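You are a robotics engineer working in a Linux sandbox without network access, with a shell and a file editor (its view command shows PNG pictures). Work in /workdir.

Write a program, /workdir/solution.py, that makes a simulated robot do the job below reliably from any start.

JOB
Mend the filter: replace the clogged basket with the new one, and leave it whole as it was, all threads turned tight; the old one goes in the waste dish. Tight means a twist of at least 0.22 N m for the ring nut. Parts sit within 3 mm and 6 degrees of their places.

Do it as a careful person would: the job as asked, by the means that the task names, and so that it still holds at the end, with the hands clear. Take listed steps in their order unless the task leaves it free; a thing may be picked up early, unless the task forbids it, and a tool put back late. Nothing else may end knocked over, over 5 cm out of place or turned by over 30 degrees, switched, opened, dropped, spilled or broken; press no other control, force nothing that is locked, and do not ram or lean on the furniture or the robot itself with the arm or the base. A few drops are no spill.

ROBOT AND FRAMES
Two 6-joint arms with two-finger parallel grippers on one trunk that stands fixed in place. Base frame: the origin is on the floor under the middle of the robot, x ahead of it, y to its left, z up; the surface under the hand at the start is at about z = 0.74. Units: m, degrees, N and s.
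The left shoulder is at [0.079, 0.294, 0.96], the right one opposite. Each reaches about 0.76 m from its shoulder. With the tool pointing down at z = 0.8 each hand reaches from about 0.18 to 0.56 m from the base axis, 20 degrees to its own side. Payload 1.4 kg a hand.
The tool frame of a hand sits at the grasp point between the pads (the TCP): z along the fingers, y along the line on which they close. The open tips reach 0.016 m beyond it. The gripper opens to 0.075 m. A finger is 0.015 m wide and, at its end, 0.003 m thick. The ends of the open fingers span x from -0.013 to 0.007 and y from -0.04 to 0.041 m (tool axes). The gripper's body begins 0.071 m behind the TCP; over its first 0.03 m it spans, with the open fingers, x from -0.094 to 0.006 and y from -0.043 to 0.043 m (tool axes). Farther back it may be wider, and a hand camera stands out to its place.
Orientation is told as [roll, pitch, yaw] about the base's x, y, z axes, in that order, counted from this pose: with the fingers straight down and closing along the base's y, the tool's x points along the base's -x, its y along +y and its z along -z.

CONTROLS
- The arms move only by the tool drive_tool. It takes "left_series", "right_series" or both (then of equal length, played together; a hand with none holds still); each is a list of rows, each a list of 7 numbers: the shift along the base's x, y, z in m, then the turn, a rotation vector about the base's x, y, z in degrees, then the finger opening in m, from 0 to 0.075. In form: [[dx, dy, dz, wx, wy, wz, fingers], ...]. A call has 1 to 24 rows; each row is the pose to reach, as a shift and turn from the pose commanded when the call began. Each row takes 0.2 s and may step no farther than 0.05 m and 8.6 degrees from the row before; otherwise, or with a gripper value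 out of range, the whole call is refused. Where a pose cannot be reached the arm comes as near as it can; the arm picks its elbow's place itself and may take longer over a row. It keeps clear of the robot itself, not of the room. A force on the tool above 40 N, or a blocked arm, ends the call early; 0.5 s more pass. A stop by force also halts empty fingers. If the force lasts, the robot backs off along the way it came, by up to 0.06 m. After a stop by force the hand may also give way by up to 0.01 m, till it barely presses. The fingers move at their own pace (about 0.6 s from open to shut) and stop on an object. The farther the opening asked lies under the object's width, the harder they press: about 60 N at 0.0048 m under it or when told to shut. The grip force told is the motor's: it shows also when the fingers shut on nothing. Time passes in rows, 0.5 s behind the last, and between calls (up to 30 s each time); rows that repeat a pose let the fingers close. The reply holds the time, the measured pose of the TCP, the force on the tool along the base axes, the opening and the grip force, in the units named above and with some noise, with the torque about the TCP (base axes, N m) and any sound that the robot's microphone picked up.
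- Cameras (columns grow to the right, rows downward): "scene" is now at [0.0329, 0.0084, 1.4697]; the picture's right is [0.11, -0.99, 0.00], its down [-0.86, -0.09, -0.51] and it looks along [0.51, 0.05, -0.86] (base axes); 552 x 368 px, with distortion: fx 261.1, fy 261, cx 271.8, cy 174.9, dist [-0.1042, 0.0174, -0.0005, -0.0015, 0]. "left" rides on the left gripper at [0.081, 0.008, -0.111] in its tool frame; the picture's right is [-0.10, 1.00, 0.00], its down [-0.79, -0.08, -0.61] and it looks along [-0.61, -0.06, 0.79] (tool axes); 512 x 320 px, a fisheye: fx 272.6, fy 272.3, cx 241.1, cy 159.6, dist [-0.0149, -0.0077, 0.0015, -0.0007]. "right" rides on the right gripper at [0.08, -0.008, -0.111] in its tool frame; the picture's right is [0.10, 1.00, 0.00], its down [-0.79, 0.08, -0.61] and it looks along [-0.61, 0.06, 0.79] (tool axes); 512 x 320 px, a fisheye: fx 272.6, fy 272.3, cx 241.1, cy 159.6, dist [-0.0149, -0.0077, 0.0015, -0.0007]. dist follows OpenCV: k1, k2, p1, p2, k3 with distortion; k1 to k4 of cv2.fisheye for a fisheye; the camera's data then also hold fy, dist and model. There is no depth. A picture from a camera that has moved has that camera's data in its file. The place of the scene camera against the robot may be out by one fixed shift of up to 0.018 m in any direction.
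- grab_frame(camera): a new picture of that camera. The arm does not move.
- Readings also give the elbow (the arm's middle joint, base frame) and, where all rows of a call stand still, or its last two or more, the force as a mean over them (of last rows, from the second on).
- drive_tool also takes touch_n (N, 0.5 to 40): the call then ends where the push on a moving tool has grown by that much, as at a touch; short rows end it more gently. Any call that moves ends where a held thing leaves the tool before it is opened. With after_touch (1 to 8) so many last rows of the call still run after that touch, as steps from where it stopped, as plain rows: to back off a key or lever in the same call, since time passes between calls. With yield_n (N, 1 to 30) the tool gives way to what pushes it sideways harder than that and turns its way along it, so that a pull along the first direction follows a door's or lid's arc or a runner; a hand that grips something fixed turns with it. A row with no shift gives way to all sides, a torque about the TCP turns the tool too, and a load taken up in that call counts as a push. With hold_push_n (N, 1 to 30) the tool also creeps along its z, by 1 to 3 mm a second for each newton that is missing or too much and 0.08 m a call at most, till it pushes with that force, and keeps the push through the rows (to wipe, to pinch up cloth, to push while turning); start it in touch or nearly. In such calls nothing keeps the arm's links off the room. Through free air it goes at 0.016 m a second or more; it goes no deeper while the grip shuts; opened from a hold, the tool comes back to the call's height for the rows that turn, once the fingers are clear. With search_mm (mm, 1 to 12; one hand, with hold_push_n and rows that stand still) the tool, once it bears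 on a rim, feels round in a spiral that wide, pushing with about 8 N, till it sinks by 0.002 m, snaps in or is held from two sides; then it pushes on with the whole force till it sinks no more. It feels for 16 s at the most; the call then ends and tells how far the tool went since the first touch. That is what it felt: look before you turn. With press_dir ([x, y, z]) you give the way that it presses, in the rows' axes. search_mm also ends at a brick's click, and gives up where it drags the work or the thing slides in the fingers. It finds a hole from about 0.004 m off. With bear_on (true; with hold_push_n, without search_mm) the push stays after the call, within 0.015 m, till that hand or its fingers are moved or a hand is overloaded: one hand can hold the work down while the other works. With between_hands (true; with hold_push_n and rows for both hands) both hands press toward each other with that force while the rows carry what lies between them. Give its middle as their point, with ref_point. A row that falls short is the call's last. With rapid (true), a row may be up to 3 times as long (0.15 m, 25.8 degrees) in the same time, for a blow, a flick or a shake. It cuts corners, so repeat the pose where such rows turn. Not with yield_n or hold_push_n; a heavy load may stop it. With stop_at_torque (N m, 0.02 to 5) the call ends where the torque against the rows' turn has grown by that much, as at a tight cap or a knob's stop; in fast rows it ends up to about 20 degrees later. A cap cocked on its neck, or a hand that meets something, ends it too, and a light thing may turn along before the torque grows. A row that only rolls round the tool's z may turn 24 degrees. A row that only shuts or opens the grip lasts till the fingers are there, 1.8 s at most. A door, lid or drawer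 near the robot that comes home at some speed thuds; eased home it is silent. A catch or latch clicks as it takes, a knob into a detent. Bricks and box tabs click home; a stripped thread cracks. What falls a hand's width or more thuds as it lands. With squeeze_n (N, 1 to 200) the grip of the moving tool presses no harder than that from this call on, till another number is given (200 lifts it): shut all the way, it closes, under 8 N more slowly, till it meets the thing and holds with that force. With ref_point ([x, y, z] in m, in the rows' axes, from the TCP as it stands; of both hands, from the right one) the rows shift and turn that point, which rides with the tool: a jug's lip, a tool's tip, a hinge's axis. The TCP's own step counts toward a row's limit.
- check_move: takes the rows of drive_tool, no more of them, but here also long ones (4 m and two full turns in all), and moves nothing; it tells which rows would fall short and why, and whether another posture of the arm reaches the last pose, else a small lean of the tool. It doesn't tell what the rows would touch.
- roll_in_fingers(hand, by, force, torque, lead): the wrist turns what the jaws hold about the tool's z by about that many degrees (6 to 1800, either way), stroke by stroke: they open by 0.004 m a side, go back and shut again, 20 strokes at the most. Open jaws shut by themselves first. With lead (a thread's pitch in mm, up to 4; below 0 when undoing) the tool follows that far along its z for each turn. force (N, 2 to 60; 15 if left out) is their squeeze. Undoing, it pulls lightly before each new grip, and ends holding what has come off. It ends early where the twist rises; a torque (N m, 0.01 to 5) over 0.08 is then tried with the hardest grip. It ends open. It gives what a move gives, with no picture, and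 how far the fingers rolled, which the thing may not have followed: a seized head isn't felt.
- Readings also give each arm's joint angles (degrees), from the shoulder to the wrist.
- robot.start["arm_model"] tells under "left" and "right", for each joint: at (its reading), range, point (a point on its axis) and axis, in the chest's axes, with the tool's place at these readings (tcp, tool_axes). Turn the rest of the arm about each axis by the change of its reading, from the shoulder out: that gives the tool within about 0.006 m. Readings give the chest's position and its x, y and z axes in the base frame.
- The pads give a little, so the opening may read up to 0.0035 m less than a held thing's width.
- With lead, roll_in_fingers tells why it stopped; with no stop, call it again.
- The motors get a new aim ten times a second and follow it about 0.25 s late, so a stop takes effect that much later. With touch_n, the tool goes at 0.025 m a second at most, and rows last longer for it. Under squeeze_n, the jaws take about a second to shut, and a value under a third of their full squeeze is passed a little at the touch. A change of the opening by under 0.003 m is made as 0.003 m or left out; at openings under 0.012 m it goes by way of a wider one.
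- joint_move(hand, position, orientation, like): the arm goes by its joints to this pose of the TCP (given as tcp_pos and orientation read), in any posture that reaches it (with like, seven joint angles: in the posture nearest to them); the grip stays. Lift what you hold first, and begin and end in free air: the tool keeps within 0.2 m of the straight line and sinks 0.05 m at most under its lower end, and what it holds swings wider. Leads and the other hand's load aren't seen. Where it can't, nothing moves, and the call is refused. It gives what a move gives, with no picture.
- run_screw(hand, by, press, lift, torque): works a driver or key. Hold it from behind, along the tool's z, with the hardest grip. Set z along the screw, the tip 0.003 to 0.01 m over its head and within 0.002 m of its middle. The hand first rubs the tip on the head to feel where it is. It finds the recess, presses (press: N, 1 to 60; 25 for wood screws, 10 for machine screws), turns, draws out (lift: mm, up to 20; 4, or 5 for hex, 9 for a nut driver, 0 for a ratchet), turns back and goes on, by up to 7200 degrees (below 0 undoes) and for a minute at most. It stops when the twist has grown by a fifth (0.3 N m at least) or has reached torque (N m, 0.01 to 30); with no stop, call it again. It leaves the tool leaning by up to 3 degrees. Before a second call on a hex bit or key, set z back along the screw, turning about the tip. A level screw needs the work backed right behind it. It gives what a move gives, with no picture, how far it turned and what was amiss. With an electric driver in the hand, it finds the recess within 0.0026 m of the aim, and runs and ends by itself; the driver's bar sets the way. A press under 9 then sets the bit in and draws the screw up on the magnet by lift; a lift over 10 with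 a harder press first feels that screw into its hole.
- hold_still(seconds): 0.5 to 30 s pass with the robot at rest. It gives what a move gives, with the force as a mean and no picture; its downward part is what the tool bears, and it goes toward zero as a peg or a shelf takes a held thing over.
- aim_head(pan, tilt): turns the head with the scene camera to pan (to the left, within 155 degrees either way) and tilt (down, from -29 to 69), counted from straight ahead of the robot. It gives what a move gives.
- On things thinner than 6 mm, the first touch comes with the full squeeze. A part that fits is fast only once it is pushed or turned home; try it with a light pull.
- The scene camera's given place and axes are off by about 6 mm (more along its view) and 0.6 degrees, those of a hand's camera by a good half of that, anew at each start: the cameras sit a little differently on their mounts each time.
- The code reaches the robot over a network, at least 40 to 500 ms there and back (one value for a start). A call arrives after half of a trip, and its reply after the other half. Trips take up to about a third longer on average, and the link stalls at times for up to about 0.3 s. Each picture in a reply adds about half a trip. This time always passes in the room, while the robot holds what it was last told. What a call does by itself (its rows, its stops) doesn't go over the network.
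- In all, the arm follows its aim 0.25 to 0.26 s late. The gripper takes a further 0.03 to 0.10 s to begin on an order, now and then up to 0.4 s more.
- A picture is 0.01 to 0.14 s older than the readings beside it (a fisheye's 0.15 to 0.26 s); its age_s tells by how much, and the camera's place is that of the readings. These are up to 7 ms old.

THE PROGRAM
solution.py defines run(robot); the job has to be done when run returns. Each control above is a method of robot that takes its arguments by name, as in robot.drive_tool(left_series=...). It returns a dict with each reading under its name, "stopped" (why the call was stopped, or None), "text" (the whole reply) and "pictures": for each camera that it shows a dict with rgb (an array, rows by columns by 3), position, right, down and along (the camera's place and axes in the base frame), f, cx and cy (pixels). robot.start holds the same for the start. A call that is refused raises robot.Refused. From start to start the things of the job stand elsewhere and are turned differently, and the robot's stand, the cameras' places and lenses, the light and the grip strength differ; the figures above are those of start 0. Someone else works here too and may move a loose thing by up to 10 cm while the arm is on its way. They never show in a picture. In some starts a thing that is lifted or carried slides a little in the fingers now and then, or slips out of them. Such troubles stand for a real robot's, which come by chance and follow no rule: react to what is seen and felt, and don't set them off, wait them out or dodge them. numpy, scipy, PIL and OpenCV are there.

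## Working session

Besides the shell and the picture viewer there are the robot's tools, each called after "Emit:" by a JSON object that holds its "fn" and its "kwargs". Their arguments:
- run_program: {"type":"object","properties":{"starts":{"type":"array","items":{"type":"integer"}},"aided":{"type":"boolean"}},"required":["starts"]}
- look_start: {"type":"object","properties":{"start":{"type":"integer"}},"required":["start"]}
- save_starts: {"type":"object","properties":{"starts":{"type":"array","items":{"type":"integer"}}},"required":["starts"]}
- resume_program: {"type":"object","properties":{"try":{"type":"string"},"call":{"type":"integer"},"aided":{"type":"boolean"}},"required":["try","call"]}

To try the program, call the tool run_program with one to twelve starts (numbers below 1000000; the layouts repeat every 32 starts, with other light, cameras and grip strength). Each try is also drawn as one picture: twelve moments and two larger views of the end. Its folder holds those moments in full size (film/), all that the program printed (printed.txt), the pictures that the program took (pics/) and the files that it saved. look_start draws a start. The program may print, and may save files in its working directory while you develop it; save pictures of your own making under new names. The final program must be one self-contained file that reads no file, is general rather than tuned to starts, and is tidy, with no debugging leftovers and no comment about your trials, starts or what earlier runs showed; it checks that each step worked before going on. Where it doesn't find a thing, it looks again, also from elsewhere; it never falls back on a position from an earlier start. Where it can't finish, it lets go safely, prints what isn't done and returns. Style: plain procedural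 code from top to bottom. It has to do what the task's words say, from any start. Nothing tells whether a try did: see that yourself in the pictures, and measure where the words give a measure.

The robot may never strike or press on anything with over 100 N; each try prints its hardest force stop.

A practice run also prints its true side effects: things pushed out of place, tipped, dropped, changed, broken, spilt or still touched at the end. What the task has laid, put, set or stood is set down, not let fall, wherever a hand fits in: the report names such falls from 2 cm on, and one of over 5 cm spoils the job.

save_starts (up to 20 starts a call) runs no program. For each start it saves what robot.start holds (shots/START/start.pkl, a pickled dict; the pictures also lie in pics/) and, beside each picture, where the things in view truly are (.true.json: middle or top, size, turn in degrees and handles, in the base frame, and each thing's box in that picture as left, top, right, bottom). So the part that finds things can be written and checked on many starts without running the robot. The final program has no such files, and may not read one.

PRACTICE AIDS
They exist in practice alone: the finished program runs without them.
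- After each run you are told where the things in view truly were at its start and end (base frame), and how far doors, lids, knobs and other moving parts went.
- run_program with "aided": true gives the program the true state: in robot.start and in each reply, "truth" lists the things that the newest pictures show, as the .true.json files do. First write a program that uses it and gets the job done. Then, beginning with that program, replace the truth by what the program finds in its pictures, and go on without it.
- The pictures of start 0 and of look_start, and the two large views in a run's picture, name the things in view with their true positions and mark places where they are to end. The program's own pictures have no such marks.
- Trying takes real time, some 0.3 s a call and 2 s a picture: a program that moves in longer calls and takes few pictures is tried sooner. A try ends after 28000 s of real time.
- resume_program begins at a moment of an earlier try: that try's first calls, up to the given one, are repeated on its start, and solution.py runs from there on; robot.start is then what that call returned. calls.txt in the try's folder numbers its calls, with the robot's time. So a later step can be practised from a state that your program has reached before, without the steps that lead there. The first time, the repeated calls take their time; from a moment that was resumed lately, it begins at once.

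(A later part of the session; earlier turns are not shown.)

Emit:
{"fn": "run_program", "kwargs": {"starts": [32,34,38,39,40,42,43,45,46,47,48,49], "aided": true}}

```text
start 32: the program ran to its end; ended at 747 s after 471 calls; force stops 0; side effects: none; picture: runs/019_start32/film.png
truly, at the start (base frame, m): suction filter unit middle [0.409, 0.139, 0.783], turned -46.0 degrees; new basket middle [0.471, 0.313, 0.791], turned -157.0 degrees; coarse strainer middle [0.409, 0.139, 0.822], turned -46.0 degrees; splash cone middle [0.409, 0.139, 0.853], turned -46.0 degrees; filter dome middle [0.409, 0.139, 0.848], turned -46.0 degrees; ring nut middle [0.409, 0.139, 0.816], turned -46.0 degrees; clogged basket middle [0.409, 0.139, 0.821], turned -46.0 degrees; waste dish top [0.424, -0.124, 0.746], turned -69.0 degrees; blue spares tray middle [0.451, 0.345, 0.745], turned -112.0 degrees; waste dish middle [0.424, -0.124, 0.753], turned -69.0 degrees; suction filter leaflet middle [0.718, 0.105, 0.873], turned -71.0 degrees
truly, at the end (base frame, m): suction filter unit middle [0.409, 0.139, 0.783], turned -46.0 degrees; new basket middle [0.409, 0.139, 0.821], turned 176.0 degrees; coarse strainer middle [0.409, 0.139, 0.822], turned -47.0 degrees; splash cone middle [0.41, 0.139, 0.853], turned -48.0 degrees; filter dome middle [0.409, 0.139, 0.848], turned -37.0 degrees; ring nut middle [0.409, 0.139, 0.816], turned 6.0 degrees; clogged basket middle [0.426, -0.127, 0.791], turned -70.0 degrees; waste dish top [0.424, -0.124, 0.746], turned -69.0 degrees; blue spares tray middle [0.451, 0.345, 0.745], turned -112.0 degrees
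Trying again: the dome is not where it was.
The filter is mended.

start 34: the program ran to its end; ended at 175 s after 79 calls; force stops 0; side effects: none; picture: runs/019_start34/film.png
truly, at the start (base frame, m): suction filter unit middle [0.516, 0.087, 0.783], turned -98.0 degrees; new basket middle [0.497, 0.242, 0.791], turned 138.0 degrees; coarse strainer middle [0.516, 0.087, 0.822], turned -98.0 degrees; splash cone middle [0.516, 0.087, 0.853], turned -98.0 degrees; filter dome middle [0.516, 0.087, 0.848], turned -98.0 degrees; ring nut middle [0.516, 0.087, 0.816], turned -98.0 degrees; waste dish top [0.439, -0.194, 0.746], turned -87.0 degrees; waste dish middle [0.439, -0.194, 0.753], turned -87.0 degrees; blue spares tray middle [0.518, 0.272, 0.745], turned -100.0 degrees
truly, at the end (base frame, m): suction filter unit middle [0.514, 0.087, 0.783], turned -99.0 degrees; new basket middle [0.497, 0.242, 0.791], turned 138.0 degrees; coarse strainer middle [0.514, 0.087, 0.822], turned -99.0 degrees; splash cone middle [0.514, 0.087, 0.853], turned -99.0 degrees; filter dome middle [0.514, 0.087, 0.848], turned -99.0 degrees; ring nut middle [0.514, 0.087, 0.822], turned -155.0 degrees; clogged basket middle [0.514, 0.087, 0.821], turned -99.0 degrees; waste dish top [0.439, -0.194, 0.746], turned -87.0 degrees; waste dish middle [0.439, -0.194, 0.753], turned -87.0 degrees; blue spares tray middle [0.518, 0.272, 0.745], turned -100.0 degrees
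Stopped: row 2 steps farther than a row can; nothing moved. Still to do: open the filter, change the baskets, put the filter together, tighten the ring nut.

start 38: the program ran to its end; ended at 661 s after 477 calls; force stops 0; side effects: none; picture: runs/019_start38/film.png
truly, at the start (base frame, m): suction filter unit middle [0.486, 0.116, 0.783], turned -111.0 degrees; new basket middle [0.54, 0.403, 0.791], turned -133.0 degrees; coarse strainer middle [0.486, 0.116, 0.822], turned -111.0 degrees; splash cone middle [0.486, 0.116, 0.853], turned -111.0 degrees; filter dome middle [0.486, 0.116, 0.848], turned -111.0 degrees; ring nut middle [0.486, 0.116, 0.816], turned -111.0 degrees; waste dish top [0.465, -0.104, 0.746], turned -88.0 degrees; waste dish middle [0.465, -0.104, 0.753], turned -88.0 degrees; blue spares tray middle [0.526, 0.4, 0.745], turned -88.0 degrees
truly, at the end (base frame, m): suction filter unit middle [0.486, 0.116, 0.783], turned -111.0 degrees; new basket middle [0.486, 0.116, 0.821], turned -166.0 degrees; coarse strainer middle [0.486, 0.116, 0.822], turned -111.0 degrees; splash cone middle [0.486, 0.115, 0.853], turned -108.0 degrees; filter dome middle [0.486, 0.115, 0.848], turned -108.0 degrees; ring nut middle [0.486, 0.116, 0.816], turned -61.0 degrees; clogged basket middle [0.466, -0.107, 0.791], turned -127.0 degrees; waste dish top [0.465, -0.104, 0.746], turned -88.0 degrees; blue spares tray middle [0.526, 0.4, 0.745], turned -88.0 degrees
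The filter is mended.

start 39: the program ran to its end; ended at 672 s after 468 calls; force stops 0; side effects: none; picture: runs/019_start39/film.png
truly, at the start (base frame, m): suction filter unit middle [0.54, 0.166, 0.783], turned -119.0 degrees; new basket middle [0.46, 0.346, 0.791], turned -56.0 degrees; coarse strainer middle [0.54, 0.166, 0.822], turned -119.0 degrees; splash cone middle [0.54, 0.166, 0.853], turned -119.0 degrees; filter dome middle [0.54, 0.166, 0.848], turned -119.0 degrees; ring nut middle [0.54, 0.166, 0.816], turned -119.0 degrees; waste dish top [0.474, -0.07, 0.746], turned -115.0 degrees; waste dish middle [0.474, -0.07, 0.753], turned -115.0 degrees; blue spares tray middle [0.476, 0.378, 0.745], turned -100.0 degrees
truly, at the end (base frame, m): suction filter unit middle [0.54, 0.166, 0.783], turned -119.0 degrees; new basket middle [0.54, 0.166, 0.821], turned -79.0 degrees; coarse strainer middle [0.54, 0.166, 0.822], turned -128.0 degrees; splash cone middle [0.54, 0.165, 0.853], turned -129.0 degrees; seal ring middle [0.54, 0.166, 0.817], turned -119.0 degrees; filter dome middle [0.54, 0.166, 0.848], turned -117.0 degrees; ring nut middle [0.54, 0.166, 0.816], turned -60.0 degrees; clogged basket middle [0.478, -0.071, 0.791], turned -145.0 degrees; waste dish top [0.474, -0.07, 0.746], turned -115.0 degrees; blue spares tray middle [0.476, 0.378, 0.745], turned -100.0 degrees
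The filter is mended.

start 40: the program ran to its end; ended at 897 s after 530 calls; force stops 0; side effects: none; picture: runs/019_start40/film.png
truly, at the start (base frame, m): suction filter unit middle [0.511, 0.084, 0.783], turned -87.0 degrees; new basket middle [0.495, 0.34, 0.791], turned 102.0 degrees; coarse strainer middle [0.511, 0.084, 0.822], turned -87.0 degrees; splash cone middle [0.511, 0.084, 0.853], turned -87.0 degrees; filter dome middle [0.511, 0.084, 0.848], turned -87.0 degrees; ring nut middle [0.511, 0.084, 0.816], turned -87.0 degrees; waste dish top [0.569, -0.089, 0.746], turned -96.0 degrees; waste dish middle [0.569, -0.089, 0.753], turned -96.0 degrees; blue spares tray middle [0.478, 0.371, 0.745], turned -75.0 degrees
truly, at the end (base frame, m): suction filter unit middle [0.511, 0.084, 0.783], turned -87.0 degrees; new basket middle [0.511, 0.084, 0.821], turned 71.0 degrees; coarse strainer middle [0.511, 0.084, 0.822], turned -92.0 degrees; splash cone middle [0.512, 0.084, 0.853], turned -90.0 degrees; filter dome middle [0.511, 0.084, 0.848], turned -94.0 degrees; ring nut middle [0.511, 0.084, 0.816], turned -25.0 degrees; clogged basket middle [0.57, -0.09, 0.791], turned -125.0 degrees; waste dish top [0.569, -0.089, 0.746], turned -96.0 degrees; blue spares tray middle [0.478, 0.371, 0.745], turned -75.0 degrees
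Trying again: the dome is not where it was.
The filter is mended.

start 42: the program ran to its end; ended at 801 s after 500 calls; force stops 0; side effects: none; picture: runs/019_start42/film.png
truly, at the start (base frame, m): suction filter unit middle [0.444, 0.169, 0.783], turned -81.0 degrees; new basket middle [0.494, 0.307, 0.791], turned -44.0 degrees; coarse strainer middle [0.444, 0.169, 0.822], turned -81.0 degrees; splash cone middle [0.444, 0.169, 0.853], turned -81.0 degrees; filter dome middle [0.444, 0.169, 0.848], turned -81.0 degrees; ring nut middle [0.444, 0.169, 0.816], turned -81.0 degrees; waste dish top [0.553, -0.174, 0.746], turned -101.0 degrees; blue spares tray middle [0.503, 0.346, 0.745], turned -70.0 degrees; waste dish middle [0.553, -0.174, 0.753], turned -101.0 degrees
truly, at the end (base frame, m): suction filter unit middle [0.444, 0.169, 0.783], turned -81.0 degrees; new basket middle [0.444, 0.169, 0.821], turned -86.0 degrees; coarse strainer middle [0.444, 0.169, 0.822], turned -85.0 degrees; splash cone middle [0.444, 0.169, 0.853], turned -74.0 degrees; filter dome middle [0.443, 0.169, 0.848], turned -81.0 degrees; ring nut middle [0.444, 0.169, 0.816], turned -23.0 degrees; clogged basket middle [0.547, -0.19, 0.791], turned -116.0 degrees; waste dish top [0.553, -0.174, 0.746], turned -101.0 degrees; blue spares tray middle [0.503, 0.346, 0.745], turned -70.0 degrees
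Trying again: the splash cone is not where it was.
The filter is mended.

start 43: the program ran to its end; ended at 704 s after 504 calls; force stops 0; side effects: none; picture: runs/019_start43/film.png
truly, at the start (base frame, m): suction filter unit middle [0.535, 0.248, 0.783], turned -132.0 degrees; new basket middle [0.473, 0.417, 0.791], turned 56.0 degrees; coarse strainer middle [0.535, 0.248, 0.822], turned -132.0 degrees; splash cone middle [0.535, 0.248, 0.853], turned -132.0 degrees; filter dome middle [0.535, 0.248, 0.848], turned -132.0 degrees; ring nut middle [0.535, 0.248, 0.816], turned -132.0 degrees; waste dish top [0.469, -0.021, 0.746], turned -59.0 degrees; waste dish middle [0.469, -0.021, 0.753], turned -59.0 degrees; blue spares tray middle [0.449, 0.443, 0.745], turned -62.0 degrees
truly, at the end (base frame, m): suction filter unit middle [0.535, 0.248, 0.783], turned -132.0 degrees; new basket middle [0.535, 0.248, 0.821], turned 35.0 degrees; coarse strainer middle [0.535, 0.248, 0.822], turned -131.0 degrees; splash cone middle [0.535, 0.248, 0.853], turned -131.0 degrees; filter dome middle [0.535, 0.248, 0.848], turned -132.0 degrees; ring nut middle [0.535, 0.248, 0.816], turned -72.0 degrees; clogged basket middle [0.468, -0.028, 0.791], turned -164.0 degrees; waste dish top [0.469, -0.021, 0.746], turned -59.0 degrees; blue spares tray middle [0.449, 0.443, 0.745], turned -62.0 degrees
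The filter is mended.

start 45: the program ran to its end; ended at 696 s after 492 calls; force stops 0; side effects: none; picture: runs/019_start45/film.png
truly, at the start (base frame, m): suction filter unit middle [0.496, 0.03, 0.783], turned -116.0 degrees; new basket middle [0.434, 0.26, 0.791], turned -78.0 degrees; coarse strainer middle [0.496, 0.03, 0.822], turned -116.0 degrees; splash cone middle [0.496, 0.03, 0.853], turned -116.0 degrees; filter dome middle [0.496, 0.03, 0.848], turned -116.0 degrees; ring nut middle [0.496, 0.03, 0.816], turned -116.0 degrees; waste dish top [0.419, -0.261, 0.746], turned -124.0 degrees; blue spares tray middle [0.425, 0.242, 0.745], turned -73.0 degrees; waste dish middle [0.419, -0.261, 0.753], turned -124.0 degrees
truly, at the end (base frame, m): suction filter unit middle [0.495, 0.03, 0.783], turned -117.0 degrees; new basket middle [0.496, 0.03, 0.821], turned -104.0 degrees; coarse strainer middle [0.496, 0.03, 0.822], turned -111.0 degrees; splash cone middle [0.495, 0.03, 0.853], turned -112.0 degrees; filter dome middle [0.495, 0.03, 0.848], turned -114.0 degrees; ring nut middle [0.495, 0.03, 0.816], turned -142.0 degrees; clogged basket middle [0.42, -0.261, 0.791], turned -170.0 degrees; waste dish top [0.419, -0.261, 0.746], turned -124.0 degrees; waste dish middle [0.419, -0.261, 0.753], turned -124.0 degrees; blue spares tray middle [0.425, 0.242, 0.745], turned -73.0 degrees
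The filter is mended.

start 46: the program ran to its end; ended at 807 s after 540 calls; force stops 0; side effects: none; picture: runs/019_start46/film.png
truly, at the start (base frame, m): suction filter unit middle [0.506, 0.029, 0.783], turned -140.0 degrees; new basket middle [0.487, 0.263, 0.791], turned 51.0 degrees; coarse strainer middle [0.506, 0.029, 0.822], turned -140.0 degrees; splash cone middle [0.506, 0.029, 0.853], turned -140.0 degrees; filter dome middle [0.506, 0.029, 0.848], turned -140.0 degrees; ring nut middle [0.506, 0.029, 0.816], turned -140.0 degrees; waste dish top [0.512, -0.199, 0.746], turned -89.0 degrees; waste dish middle [0.512, -0.199, 0.753], turned -89.0 degrees; blue spares tray middle [0.484, 0.297, 0.745], turned -62.0 degrees
truly, at the end (base frame, m): suction filter unit middle [0.506, 0.029, 0.783], turned -140.0 degrees; new basket middle [0.506, 0.029, 0.821], turned 19.0 degrees; coarse strainer middle [0.506, 0.029, 0.822], turned -143.0 degrees; splash cone middle [0.506, 0.03, 0.853], turned -144.0 degrees; filter dome middle [0.505, 0.029, 0.848], turned -141.0 degrees; ring nut middle [0.506, 0.029, 0.816], turned -80.0 degrees; clogged basket middle [0.512, -0.202, 0.791], turned 176.0 degrees; waste dish top [0.512, -0.199, 0.746], turned -89.0 degrees; blue spares tray middle [0.484, 0.297, 0.745], turned -62.0 degrees; waste dish middle [0.512, -0.199, 0.753], turned -89.0 degrees
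Trying again: the clogged basket slipped out of the fingers.
The filter is mended.

start 47: the program ran to its end; ended at 155 s after 76 calls; force stops 0; side effects: none; picture: runs/019_start47/film.png
truly, at the start (base frame, m): suction filter unit middle [0.494, 0.152, 0.783], turned -96.0 degrees; new basket middle [0.477, 0.361, 0.791], turned -50.0 degrees; coarse strainer middle [0.494, 0.152, 0.822], turned -96.0 degrees; splash cone middle [0.494, 0.152, 0.853], turned -97.0 degrees; filter dome middle [0.494, 0.152, 0.848], turned -96.0 degrees; ring nut middle [0.494, 0.152, 0.816], turned -96.0 degrees; waste dish top [0.495, -0.125, 0.746], turned -85.0 degrees; blue spares tray middle [0.465, 0.372, 0.745], turned -117.0 degrees; waste dish middle [0.495, -0.125, 0.753], turned -85.0 degrees
truly, at the end (base frame, m): suction filter unit middle [0.492, 0.151, 0.783], turned -98.0 degrees; new basket middle [0.477, 0.361, 0.791], turned -50.0 degrees; coarse strainer middle [0.492, 0.151, 0.822], turned -98.0 degrees; splash cone middle [0.492, 0.151, 0.853], turned -98.0 degrees; filter dome middle [0.492, 0.151, 0.848], turned -98.0 degrees; ring nut middle [0.492, 0.151, 0.822], turned -151.0 degrees; clogged basket middle [0.492, 0.151, 0.821], turned -98.0 degrees; waste dish top [0.495, -0.125, 0.746], turned -85.0 degrees; blue spares tray middle [0.465, 0.372, 0.745], turned -117.0 degrees
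Stopped: row 2 steps farther than a row can; nothing moved. Still to do: open the filter, change the baskets, put the filter together, tighten the ring nut.

start 48: the program ran to its end; ended at 787 s after 494 calls; force stops 0; side effects: none; picture: runs/019_start48/film.png
truly, at the start (base frame, m): suction filter unit middle [0.522, 0.068, 0.783], turned -86.0 degrees; new basket middle [0.52, 0.306, 0.791], turned 52.0 degrees; coarse strainer middle [0.522, 0.068, 0.822], turned -86.0 degrees; splash cone middle [0.522, 0.068, 0.853], turned -86.0 degrees; filter dome middle [0.522, 0.068, 0.848], turned -86.0 degrees; ring nut middle [0.522, 0.068, 0.816], turned -86.0 degrees; waste dish top [0.562, -0.195, 0.746], turned -101.0 degrees; waste dish middle [0.562, -0.195, 0.753], turned -101.0 degrees; blue spares tray middle [0.542, 0.288, 0.745], turned -107.0 degrees
truly, at the end (base frame, m): suction filter unit middle [0.522, 0.068, 0.783], turned -86.0 degrees; new basket middle [0.522, 0.068, 0.821], turned 24.0 degrees; coarse strainer middle [0.522, 0.068, 0.822], turned -89.0 degrees; splash cone middle [0.522, 0.068, 0.853], turned -87.0 degrees; filter dome middle [0.522, 0.068, 0.848], turned -87.0 degrees; ring nut middle [0.522, 0.068, 0.816], turned -29.0 degrees; clogged basket middle [0.565, -0.198, 0.791], turned -130.0 degrees; waste dish top [0.562, -0.195, 0.746], turned -101.0 degrees; blue spares tray middle [0.542, 0.288, 0.745], turned -107.0 degrees
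The filter is mended.

start 49: the program ran to its end; ended at 229 s after 114 calls; force stops 0; side effects: none; picture: runs/019_start49/film.png
truly, at the start (base frame, m): suction filter unit middle [0.49, 0.101, 0.783], turned -122.0 degrees; new basket middle [0.548, 0.375, 0.791], turned -5.0 degrees; splash cone middle [0.49, 0.101, 0.853], turned -122.0 degrees; filter dome middle [0.49, 0.101, 0.848], turned -122.0 degrees; ring nut middle [0.49, 0.101, 0.816], turned -122.0 degrees; waste dish top [0.55, -0.13, 0.746], turned -67.0 degrees; waste dish middle [0.55, -0.13, 0.753], turned -67.0 degrees; blue spares tray middle [0.555, 0.396, 0.745], turned -122.0 degrees
truly, at the end (base frame, m): suction filter unit middle [0.49, 0.101, 0.783], turned -122.0 degrees; new basket middle [0.548, 0.375, 0.791], turned -5.0 degrees; coarse strainer middle [0.49, 0.103, 0.823], turned -122.0 degrees; splash cone middle [0.49, 0.106, 0.854], turned -117.0 degrees; seal ring middle [0.49, 0.102, 0.817], turned -122.0 degrees; filter dome middle [0.492, 0.126, 0.861], turned -141.0 degrees; ring nut middle [0.462, 0.525, 0.751], turned -2.0 degrees; waste dish top [0.55, -0.13, 0.746], turned -67.0 degrees; blue spares tray middle [0.555, 0.396, 0.745], turned -122.0 degrees
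Trying again: the dome slipped out of the fingers.
Stopped: the dome is not to be found. Still to do: open the filter, change the baskets, put the filter together, tighten the ring nut.
```

```bash
cd /workdir && ls && wc -l src/*.py && cat mk mkr && cat src/10_head.py src/15_shapes.py
```

```text
__pycache__
cal.py
core.py
dev.py
exp1.py
exp10.py
exp11.py
exp12.py
exp13.py
exp14.py
exp2.py
exp3.py
exp4.py
exp5.py
exp6.py
exp7.py
exp8.py
exp9.py
fit0.py
kin0.py
lib0.py
looks.py
mk
mkr
mont.py
pics
runs
shots
showfits.py
solution.py
src
start0
t1.py
t10.py
t11.py
t12.py
t13.py
t14.py
t2.py
t3.py
t4.py
t5.py
t6.py
t7.py
t8.py
t9.py
tmp
top.py
unit0.py
vis0.py
   47 src/10_head.py
   59 src/15_shapes.py
  282 src/20_vision.py
   75 src/25_table.py
  224 src/30_arm.py
  202 src/35_plan.py
  229 src/40_handling.py
  228 src/50_job.py
 1346 total
#!/bin/bash
cd /workdir; cat src/*.py > core.py; cat src/*.py dev.py "$@" > solution.py; python3 -m py_compile solution.py
#!/usr/bin/env python3
"mkr RUN N exp.py : build a solution that can restore the state saved with look N"
import sys,pickle,base64,subprocess
run,n,exp=sys.argv[1:4]
d=pickle.load(open('runs/%s/look_%04d.pkl'%(run,int(n)),'rb')); d.pop('pic')
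open('/workdir/tmp/saved.py','w').write('''import base64
SAVED = _pk.loads(base64.b64decode(%r))
def restore(robot):
    _CALL[0] = %d
    for t in SAVED['truth'] or []:
        if 'centre' in t: robot.truth[t['name']] = t
    h = dict(SAVED['hand'], robot=robot)
    robot.last = dict(time=0, left_finger_force=0, right_finger_force=0)
    return h
'''%(base64.b64encode(pickle.dumps(d)),int(n)))
subprocess.run(['./mk','tmp/saved.py',exp])
"""Replace the clogged basket of the suction filter."""
import cv2
import numpy as np
from scipy.ndimage import gaussian_filter1d, maximum_filter
from scipy.spatial.transform import Rotation

MM = 0.001
DEG = np.pi / 180
TABLE = 0.74
UP = np.array([0.0, 0.0, 1.0])
TOOL_DOWN = np.diag([-1.0, 1.0, -1.0])
JOINTS = [0, 1, 3, 4, 5, 6]
TIP = np.array([0.0015, 0.0, 0.016])    # middle of the fingertips, in the tool frame
WIDE = 0.075
TILT = 30 * DEG                         # forward lean of the working hand


class Failed(Exception):
    """A step did not work and cannot be put right."""


    """A step did not work, but may at another try."""


def turn(vector):
    return Rotation.from_rotvec(vector).as_matrix()


def turn_of(matrix):
    return Rotation.from_matrix(matrix).as_rotvec()


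def length(vector):
    return float(np.linalg.norm(vector))


def level(angle):
    """The horizontal unit vector with this heading."""
    return np.array([np.cos(angle), np.sin(angle), 0.0])


def over(point, height):
    """The point at this height over the table."""
    return np.array([point[0], point[1], TABLE + height])


# ---------------------------------------------------------------- shapes

def lathe(profile, at=(0, 0, 0), axes=np.eye(3)):
    """A turned piece. Rows: radius and height in mm, from the foot round the outside to the top, and
    the kind of edge there (1 a visible crease, 0 an outline only, -1 hidden)."""
    rows = np.array(profile, float)
    return dict(r=rows[:, 0] * MM, z=rows[:, 1] * MM, kind=rows[:, 2], at=np.array(at) * MM, axes=axes, core=None)


def slab(size, corner, profile):
    """A block with round corners. Rows as for a lathe, but with the inset from the side for the radius."""
    piece = lathe([(corner - inset, z, kind) for inset, z, kind in profile])
    return dict(piece, core=(np.array(size) / 2 - corner) * MM)


def raised(shape, height):
    return [dict(piece, at=piece['at'] + height * UP) for piece in shape]


PIPE = [(0, -75.8, -1), (7.1, -75.8, 0), (9, -55, -1), (9, -26, -1)]
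UNIT = [slab((160, 110), 14.8, [(10, 2.1, -1), (3.1, 2.1, 0), (0.9, 3, 0), (0, 5.2, 0), (0, 25.7, 0), (0.8, 27.5, 0),
                                (2.6, 28.3, 0), (14, 28.3, -1)]),
        lathe(PIPE, (0, 0, 44.2), turn([0, 90 * DEG, 0])),
        lathe(PIPE, (0, 0, 44.2), turn([0, -90 * DEG, 0])),
        lathe([(0, 32.4, -1), (26.65, 32.4, 1), (26.65, 73.5, -1), (26.2, 73.5, -1)]),
        lathe([(20.7, 73.5, -1), (26.2, 73.5, 1), (26.2, 79.9, 0), (20.7, 79.9, -1)]),
        lathe([(18.2, 79.9, -1), (20.7, 79.9, 1), (20.7, 85.4, 0), (18.2, 85.4, 0), (18.2, 36, -1), (0, 36, -1)])]
NUT = [lathe([(27, 0, -1), (31, 0, 0), (31, 21.8, 0), (30.5, 22.3, 0), (23.9, 22.3, 0), (23.9, 19, -1), (27, 19, -1),
              (27, 0, -1)])]
DOME = [lathe([(21, 0, -1), (26.15, 0, 1), (26.15, 3.6, 0), (22.8, 3.6, -1), (22.8, 49.1, 0), (21.9, 52.5, 0),
               (19.4, 54.9, 0), (16, 55.8, 0), (0, 55.8, -1)])]
CONE = [lathe([(6, 0, -1), (16.15, 0, 0), (16.15, 1.7, 0), (9.5, 7.1, -1), (9.5, 18.8, 0), (6, 18.8, 0), (6, 0, -1)])]
STRAINER = [lathe([(6, 0, -1), (17.05, 0, 0), (17.05, 3.7, 0), (8.75, 3.7, -1), (8.75, 43.4, 0), (5.9, 43.4, 0),
                   (5.9, 0, -1)])]
BASKET = [lathe([(0, 0, -1), (17.1, 0, 0), (17.1, 23.3, 0), (14.5, 23.3, 0), (14.5, 3, -1), (5.3, 3, -1), (5.3, 85.2, 0),
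                 (4.7, 87.5, 0), (3, 89.2, 0), (0.7, 89.8, 0), (0, 89.8, -1)])]
DISH = [slab((119.5, 100), 17.2, [(15, 4.3, -1), (1.8, 4.3, 0), (0, 25, 0), (15, 25, -1)])]


def part(shape, seat, gates, grip, width, squeeze):
    """A loose part. In mm: the height of its foot over the table when mounted, the heights at which the foot first
    and last passes something on its way there, how far above the foot the fingertips go, and its width there."""
    return dict(shape=shape, seat=seat * MM, gates=np.array(gates) * MM, grip=grip * MM, width=width * MM,
                squeeze=squeeze, radius=shape[0]['r'].max(), height=shape[0]['z'].max(),
                carry=(max(gates[0], 100) + 20) * MM)


PARTS = {'ring nut': part(NUT, 71, (136, 84), 4, 61.2, 20),
         'dome': part(DOME, 80.3, (126, 85.4), 17, 46, 15),
         'splash cone': part(CONE, 103.7, (126, 126), 10.5, 18.7, 12),
         'strainer': part(STRAINER, 60, (126, 85.4), 34, 17.3, 12),
         'clogged basket': part(BASKET, 36, (85.4, 85.4), 65, 10.4, 15),
         'new basket': part(BASKET, 36, (85.4, 85.4), 65, 10.4, 15)}
COVERS = ['ring nut', 'dome', 'splash cone', 'strainer']    # what has to come off, in that order
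NUT_DOWN = 65 * MM                                          # height of the nut's foot when it is screwed home
FLOOR = 6 * MM                                              # height of the floors of tray and dish
WHOLE = UNIT + raised(NUT, NUT_DOWN) + raised(DOME, PARTS['dome']['seat'])
```

```bash
cd /workdir && cat src/20_vision.py src/25_table.py
```

```text
# ---------------------------------------------------------------- pictures

def view_of(picture):
    """A picture with its lens, its camera's pose as read, and the maps that the edge finder uses."""
    axes = np.array([picture['right'], picture['down'], picture['along']], float).T
    root = np.sqrt(picture['rgb'].astype(np.float32) + 4)
    red, green, blue = cv2.split(root)
    shade = np.dstack([(red + green + blue) / 3, 1.1 * (blue - red), 2.2 * green - 1.1 * (red + blue)])
    soft = cv2.GaussianBlur(shade, (0, 0), 1.2)
    gx = cv2.Sobel(soft, cv2.CV_32F, 1, 0) / 8
    gy = cv2.Sobel(soft, cv2.CV_32F, 0, 1) / 8
    tensor = np.dstack([(gx * gx - gy * gy).sum(2), (2 * gx * gy).sum(2), (gx * gx + gy * gy).sum(2)])
    tensor = cv2.GaussianBlur(tensor, (0, 0), 0.8)
    return dict(p=np.array(picture['position'], float), R=turn(turn_of(axes)), rgb=picture['rgb'],
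                f=np.array([picture['f'], picture['fy']]), c=np.array([picture['cx'], picture['cy']]),
                k=np.array(picture['dist'], float), fisheye=picture['model'] == 'fisheye', shade=shade,
                lines=tensor[..., :2] / (tensor[..., 2:] + 0.03), blocked=np.zeros(shade.shape[:2], np.uint8),
                solids=[])


def project(view, points):
    q = (points - view['p']) @ view['R']
    k = view['k']
    if view['fisheye']:
        r = np.hypot(q[..., 0], q[..., 1]) + 1e-12
        a = np.minimum(np.arctan2(r, q[..., 2]), 1.6)
        s = a * a
        flat = q[..., :2] * (a * (1 + s * (k[0] + s * (k[1] + s * (k[2] + s * k[3])))) / r)[..., None]
    else:
        x, y = q[..., 0] / q[..., 2], q[..., 1] / q[..., 2]
        s = x * x + y * y
        d = 1 + s * (k[0] + s * (k[1] + s * k[4]))
        flat = np.stack([x * d + 2 * k[2] * x * y + k[3] * (s + 2 * x * x),
                         y * d + k[2] * (s + 2 * y * y) + 2 * k[3] * x * y], -1)
    return flat * view['f'] + view['c']


def pixel_index(view, uv):
    """Rows and columns of these image points, and which of them can be seen."""
    rows, cols = view['blocked'].shape
    u = np.clip(np.round(uv[..., 0]), 0, cols - 1).astype(int)
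    v = np.clip(np.round(uv[..., 1]), 0, rows - 1).astype(int)
    return v, u, (u > 2) & (u < cols - 3) & (v > 2) & (v < rows - 3) & (view['blocked'][v, u] == 0)


def block_out(view, rings, margin=3):
    """The view without what the solid through these rings of points covers."""
    cover = np.zeros_like(view['blocked'])
    for a, b in zip(rings, rings[1:]):
        hull = cv2.convexHull(np.round(project(view, np.vstack([a, b]))).astype(np.int32))
        cv2.fillConvexPoly(cover, hull, 1)
    disc = cv2.getStructuringElement(cv2.MORPH_ELLIPSE, (2 * margin + 1, 2 * margin + 1))
    return dict(view, blocked=view['blocked'] | cv2.dilate(cover, disc))


def block_gripper(view, p, R, opening):
    slices = [(16, -5.5, 2), (-15, -27, 7.6), (-27, -35, 12.7), (-50, -51, 22.5), (-63, -60, 26)]
    for side in (-1, 1):
        rings = [np.array([(x, side * (opening / 2 / MM + y), z) for x in (7.5, far) for y in (0, thick)])
                 for z, far, thick in slices]
        view = block_out(view, [p + ring * MM @ R.T for ring in rings])
    rings = [np.array([(x, y, z) for x in (8, -94) for z in (-62, -100)]) for y in (-65, -30, 0, 30, 65)]
    return block_out(view, [p + ring * MM @ R.T for ring in rings])


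def placed(shape, p, R):
    """The pieces of a shape at this pose."""
    return [dict(piece, at=p + R @ piece['at'], axes=R @ piece['axes']) for piece in shape]


def rim_points(piece, radius, eye, spacing):
    """Points round a piece at one radius, with their outward directions."""
    if piece['core'] is None:
        count = int(max(12, 2 * np.pi * piece['r'].max() / spacing))
        angles = np.arctan2(eye[1], eye[0]) + (np.arange(count) + 0.5) * 2 * np.pi / count
        out = np.c_[np.cos(angles), np.sin(angles), 0 * angles]
        return out * radius, out
    cores, outs = [], []
    for quarter in range(4):
        a, b = piece['core'][::-1] if quarter % 2 else piece['core']
        count = int(max(4, 2 * b / (1.5 * spacing)))
        angles = np.r_[np.zeros(count), 15, 45, 75] * DEG
        along = np.r_[((np.arange(count) + 0.5) / count * 2 - 1) * b, b, b, b]
        spin = turn(quarter * 90 * DEG * UP)
        cores.append(np.c_[a + 0 * along, along, 0 * along] @ spin.T)
        outs.append(np.c_[np.cos(angles), np.sin(angles), 0 * angles] @ spin.T)
    return np.vstack(cores) + np.vstack(outs) * radius, np.vstack(outs)


def piece_edges(piece, eye, spacing):
    """Edge points of one piece as seen from the eye: places, tangents, outward directions, and which show."""
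    r, z = piece['r'], piece['z']
    dr, dz = np.diff(r), np.diff(z)
    size = np.hypot(dr, dz)
    nr, nz = dz / size, -dr / size
    found = []
    for i in np.flatnonzero(piece['kind'] >= 0):
        points, out = rim_points(piece, r[i], eye, spacing)
        points = points + z[i] * UP
        before, after = out * nr[i - 1] + nz[i - 1] * UP, out * nr[i] + nz[i] * UP
        a, b = ((eye - points) * before).sum(1) > 0, ((eye - points) * after).sum(1) > 0
        found.append((points, np.cross(UP, out), before + after, (a != b) | (a & b & (piece['kind'][i] > 0))))
    if piece['core'] is None:
        for i in np.flatnonzero(nr > 0.2):
            count = int(size[i] / spacing)
            share = (np.arange(count)[:, None] + 0.5) / max(count, 1)
            grazing = (r[i] + nz[i] / nr[i] * (z[i] - eye[2])) / np.hypot(eye[0], eye[1])
            for side in (-1, 1):
                out = level(np.arctan2(eye[1], eye[0]) + side * np.arccos(np.clip(grazing, -1, 1)))
                slope = out * dr[i] + dz[i] * UP
                found.append((out * r[i] + z[i] * UP + share * slope, np.tile(slope / size[i], (count, 1)),
                              np.tile(out * nr[i] + nz[i] * UP, (count, 1)), np.full(count, abs(grazing) < 1)))
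    return [np.concatenate(column) for column in zip(*found)]


def hidden_by(piece, eye, points):
    """Which of the points a turned piece hides from the eye."""
    way = eye - points
    way /= np.linalg.norm(way, axis=1)[:, None]
    (x, y, z), (dx, dy, dz) = points.T[:, :, None], way.T[:, :, None]
    r0, z0 = piece['r'][:-1], piece['z'][:-1]
    rise = np.diff(piece['z']) + 1e-6
    slope = np.diff(piece['r']) / rise
    radius = r0 + slope * (z - z0)
    a = dx * dx + dy * dy - (slope * dz) ** 2 + 1e-12
    b = x * dx + y * dy - radius * slope * dz
    square = b * b - a * (x * x + y * y - radius ** 2)
    hidden = np.zeros(len(points), bool)
    for sign in (-1, 1):
        t = (-b + sign * np.sqrt(np.maximum(square, 0))) / a
        share = (z + t * dz - z0) / rise
        hidden |= ((square > 0) & (t > 1.5 * MM) & (share > 0) & (share < 1)).any(1)
    return hidden


def outline(view, shape, p, R):
    """The visible edge points of a shape at this pose, with their tangents and outward directions."""
    eye = (view['p'] - p) @ R
    spacing = 3 * length(eye - shape[-1]['at']) / view['f'][0]
    found = []
    for piece in shape:
        axes, at = piece['axes'], piece['at']
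        points, tangents, outs, shown = piece_edges(piece, (eye - at) @ axes, spacing)
        found.append((points[shown] @ axes.T + at, tangents[shown] @ axes.T, outs[shown] @ axes.T))
    points, tangents, outs = [np.concatenate(column) for column in zip(*found)]
    points = p + points @ R.T
    shown = np.ones(len(points), bool)
    for piece in placed(shape, p, R) + view['solids']:
        if piece['core'] is None:
            axes, at = piece['axes'], piece['at']
            shown &= ~hidden_by(piece, (view['p'] - at) @ axes, (points - at) @ axes)
    return points[shown], tangents[shown] @ R.T, outs[shown] @ R.T


def image_edges(view, points, tangents, outs):
    """Edge points in the picture, with their outward normals."""
    uv = project(view, points)
    along = project(view, points + 1e-4 * tangents) - uv
    normal = np.stack([along[..., 1], -along[..., 0]], -1) / (np.linalg.norm(along, axis=-1)[..., None] + 1e-12)
    outward = ((project(view, points + 1e-4 * outs) - uv) * normal).sum(-1)
    return uv, normal * np.where(outward < 0, -1, 1)[..., None]


def nearest_edges(view, uv, normal, reach):
    """For each point, how far along its normal the likeliest edge of the picture lies, and how clear it is."""
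    steps = np.arange(-reach - 2.5, reach + 2.6, 0.5)
    across = normal[:, ::-1] * [-1, 1]
    strip = 0
    for side in (-1, 0, 1):
        at = (uv[:, None] + steps[:, None] * normal[:, None] + side * across[:, None]).astype(np.float32)
        strip = strip + cv2.remap(view['shade'], at[..., 0], at[..., 1], cv2.INTER_CUBIC,
                                  borderMode=cv2.BORDER_REPLICATE) / 3
    slope = 2 * np.linalg.norm(gaussian_filter1d(strip, 1.6, axis=1, order=1), axis=2)
    middle = slope[:, 1:-1]
    peak = (middle >= slope[:, :-2]) & (middle > slope[:, 2:]) & (np.abs(steps[1:-1]) <= reach)
    merit = peak * np.sqrt(middle) * np.exp(-0.5 * (steps[1:-1] / (0.8 * reach)) ** 2)
    i, j = np.arange(len(uv)), merit.argmax(1) + 1
    a, b, c = slope[i, j - 1], slope[i, j], slope[i, j + 1]
    offset = steps[j] + 0.5 * np.clip(0.5 * (a - c) / (a - 2 * b + c - 1e-9), -1, 1)
    return offset, np.clip(b / 0.35, 0, 1) ** 2 * peak.any(1)


def line_score(view, uv, normal):
    """How well the picture has lines of the right direction at these points, summed over the last axis."""
    v, u, seen = pixel_index(view, uv)
    nx, ny = normal[..., 0], normal[..., 1]
    lines = view['lines'][v, u]
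    return (seen * (lines[..., 0] * (nx * nx - ny * ny) + lines[..., 1] * 2 * nx * ny - 0.15)).sum(-1)


def image_motion(view, points, pivot):
    """How the points move in the picture with a shift of the body and with a turn about the pivot."""
    uv = project(view, points)
    moves = [np.tile(axis, (len(points), 1)) for axis in np.eye(3)]
    moves += [np.cross(axis, points - pivot) for axis in np.eye(3)]
    return np.stack([(project(view, points + 1e-5 * move) - uv) / 1e-5 for move in moves], -1)


def first_guesses(view, edges, p, R, spread, count):
    """The best places for a body within three standard deviations, by a search in the picture."""
    points, tangents, outs = edges(p, R)
    uv, normal = image_edges(view, points, tangents, outs)
    if pixel_index(view, uv)[2].sum() < 8:
        return []
    motion = image_motion(view, points, p) @ spread
    _, sizes, ways = np.linalg.svd(motion.reshape(-1, spread.shape[1]) / np.sqrt(len(uv)), full_matrices=False)

    def scan(start, pair, limit):
        spans = [np.arange(-int(n), int(n) + 1) * 1.5 / sizes[k] for k in pair
                 for n in [min(3 * sizes[k], limit) / 1.5]]
        grid = start + np.stack(np.meshgrid(*spans, indexing='ij'), -1) @ ways[pair]
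        shifted = uv + np.tensordot(grid, motion, (-1, -1))
        score = line_score(view, shifted, normal) - 0.7 * (grid ** 2).sum(-1)
        peaks = score == maximum_filter(score, 3)
        return grid[peaks][np.argsort(-score[peaks])]

    guesses = list(scan(np.zeros(spread.shape[1]), [0, 1], 70)[:count])
    for pair in ([2, 3], [0, 1]):
        pair = [k for k in pair if k < len(sizes) and sizes[k] > 0.5]
        if pair:
            guesses = [scan(guess, pair, 8)[0] for guess in guesses]
    return guesses


def refine(view, edges, p, R, spread, z):
    """Pull a body's edges onto those of the picture, starting from z standard deviations off its expected pose."""
    for reach in (4, 3, 2, 2, 2):
        twist = spread @ z
        at = p + twist[:3]
        points, tangents, outs = edges(at, turn(twist[3:]) @ R)
        uv, normal = image_edges(view, points, tangents, outs)
        seen = pixel_index(view, uv)[2]
        if seen.sum() < 8:
            return None
        points, uv, normal = points[seen], uv[seen], normal[seen]
        offset, clear = nearest_edges(view, uv, normal, reach)
        slope = np.einsum('ni,nij->nj', normal, image_motion(view, points, at)) @ spread
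        step = np.zeros(len(z))
        for _ in range(5):
            weight = 1.5 * clear / (1 + ((offset - slope @ step) / (0.3 * reach)) ** 2)
            known = slope.T @ (slope * weight[:, None]) + np.eye(len(z))
            step = np.linalg.solve(known, slope.T @ (weight * offset) - z)
        z = z + step
    hits = np.sqrt(clear) * np.exp(-0.5 * ((offset - slope @ step) / 0.8) ** 2)
    twist = spread @ z
    return dict(p=p + twist[:3], R=turn(twist[3:]) @ R, z=z, left=np.linalg.inv(known), match=hits.mean(),
                count=len(hits), score=(hits - 0.25).sum() - 0.5 * z @ z)


def fit_edges(view, edges, p, R, spread, tries=3):
    """The best pose of a body near p, R. The columns of spread are its possible errors (shift and turn),
    one standard deviation each; edges(p, R) gives its edge points. None if it is out of sight."""
    guesses = first_guesses(view, edges, p, R, spread, tries)
    fits = [refine(view, edges, p, R, spread, z) for z in guesses]
    return max((fit for fit in fits if fit), key=lambda fit: fit['score'], default=None)


def fit_shape(view, shape, p, R, spread, tries=3):
    return fit_edges(view, lambda at, axes: outline(view, shape, at, axes), p, R, spread, tries)


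def doubt(x=0.0, y=0.0, z=0.0, tilt=0.0, spin=0.0):
    """Possible errors of a pose, given in mm and degrees."""
    sizes = np.array([x * MM, y * MM, z * MM, tilt * DEG, tilt * DEG, spin * DEG])
    return np.diag(sizes)[:, sizes > 0]


def finger_edges(p, R):
    """The outline of the open fingers as the hand's own camera sees it."""
    rows = []
    for side in (-1, 1):
        for z in np.arange(10, -51, -3.0):
            thick = np.interp([-z, 1 - z], [-15, 15, 27, 60], [2.0, 7.5, 12.7, 26.5])
            rows.append([7.3, side * (37.5 + thick[0]), z, 0, side * (thick[1] - thick[0]), -1, 0, side, 0])
        for z in np.arange(12, -21, -2.0):
            rows.append([0.69 * z - 17.3, side * 38.0, z, 0.69, 0, 1, 0, -side, 0])
        for y in (38.5, 38.8, 39.2, 39.5):
            rows.append([5.6, side * y, 16.5, 0, 1, 0, 1, 0, 1])
    rows = np.array(rows)
    return p + rows[:, :3] * MM @ R.T, rows[:, 3:6] @ R.T, rows[:, 6:] @ R.T


def search(view, shape, places, headings=(0.0,), error=7):
    """The best fit of an upright shape near any of these places, or None."""
    spin = 8 if len(headings) > 1 else 0
    fits = [fit_shape(view, shape, place, turn(heading * UP), doubt(error, error, 1, 0.5, spin), 1)
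            for place in places for heading in headings]
    fits = [fit for fit in fits if fit and fit['match'] > 0.55 and fit['count'] >= 20]
    return max(fits, key=lambda fit: fit['score'], default=None)


def around(centre, radius):
    """Places that cover a disc closely enough for a search."""
    steps = np.arange(-5, 6) * 0.032
    return [centre + [x, y, 0] for x in steps for y in steps if np.hypot(x, y) < radius + 0.005]


def heading_of(axes):
    return np.arctan2(axes[1, 0], axes[0, 0])


# ---------------------------------------------------------------- the table from above

CELL = 4 * MM
GRID = np.stack(np.meshgrid(np.arange(0.1, 0.9, CELL), np.arange(-0.5, 0.8, CELL), TABLE, indexing='ij'), -1)[:, :, 0]
HEADINGS = np.arange(0, 180, 20) * DEG


def plan_of(view, height):
    """The logarithm of the picture's colours, redrawn on a plane over the table."""
    uv = project(view, GRID + height * UP).astype(np.float32)
    colours = cv2.remap(view['rgb'], uv[..., 0], uv[..., 1], cv2.INTER_LINEAR, borderMode=cv2.BORDER_REPLICATE)
    return cv2.GaussianBlur(np.log(colours.astype(np.float32) + 8), (0, 0), 1)


def patches(view, channel, height):
    """The middles of the patches that are strongly red (channel 0) or blue (channel 2), the largest first."""
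    plan = plan_of(view, height)
    tint = plan[..., channel] - plan.mean(2)
    usual, strong = np.percentile(tint, [60, 99.7])
    count, labels = cv2.connectedComponents((tint > 0.55 * usual + 0.45 * strong).astype(np.uint8))
    cells = sorted((GRID[labels == k] for k in range(1, count)), key=len, reverse=True)
    return [patch.mean(0) for patch in cells[:4] if len(patch) > 12]


def disc(radius):
    return cv2.getStructuringElement(cv2.MORPH_ELLIPSE, (2 * radius + 1, 2 * radius + 1))


def large_pieces(mask, cells):
    _, labels, stats, _ = cv2.connectedComponentsWithStats(mask.astype(np.uint8))
    return mask & (stats[labels, cv2.CC_STAT_AREA] > cells)


def map_table(view, known):
    """For each cell of the grid, how far the bare table reaches round it, and how far off the nearest large
    thing is that isn't one of the known ones."""
    plan = plan_of(view, 0)
    tint = plan - plan.mean(2, keepdims=True)
    vivid = plan + 5 * cv2.GaussianBlur(tint, (0, 0), 1)
    steep = np.sqrt((cv2.Sobel(vivid, cv2.CV_32F, 1, 0) ** 2 + cv2.Sobel(vivid, cv2.CV_32F, 0, 1) ** 2).mean(2)) / 8
    smooth = cv2.morphologyEx((steep < 0.04).astype(np.uint8), cv2.MORPH_OPEN, disc(3))
    near = np.min([np.linalg.norm((GRID - middle)[..., :2], axis=2) for middle, _, _ in known], 0) < 0.15
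    alike = np.linalg.norm(tint - np.median(tint[near & (smooth > 0)], 0), axis=2) < 0.04
    count, labels = cv2.connectedComponents(smooth, connectivity=4)
    share = np.bincount(labels.ravel(), alike.ravel()) / np.bincount(labels.ravel())
    bare = large_pieces((smooth > 0) & (share[labels] > 0.4) & np.isin(labels, labels[near]), 400)
    bare = ~large_pieces(~bare, 60)
    top = np.zeros_like(smooth)
    cv2.fillConvexPoly(top, cv2.convexHull(cv2.findNonZero(bare.astype(np.uint8))), 1)
    strange = (top > 0) & ~bare
    for middle, radius, height in known:
        for share in np.linspace(0, 1, 8):
            shadow = view['p'] + (middle - view['p']) / (1 - share * height / (view['p'][2] - TABLE))
            strange &= np.linalg.norm((GRID - shadow)[..., :2], axis=2) > radius + 0.025
    strange = large_pieces(cv2.morphologyEx(strange.astype(np.uint8), cv2.MORPH_OPEN, disc(5)) > 0, 900)
    return [cv2.distanceTransform(mask.astype(np.uint8), cv2.DIST_L2, 5) * CELL for mask in (bare, ~strange)]
```

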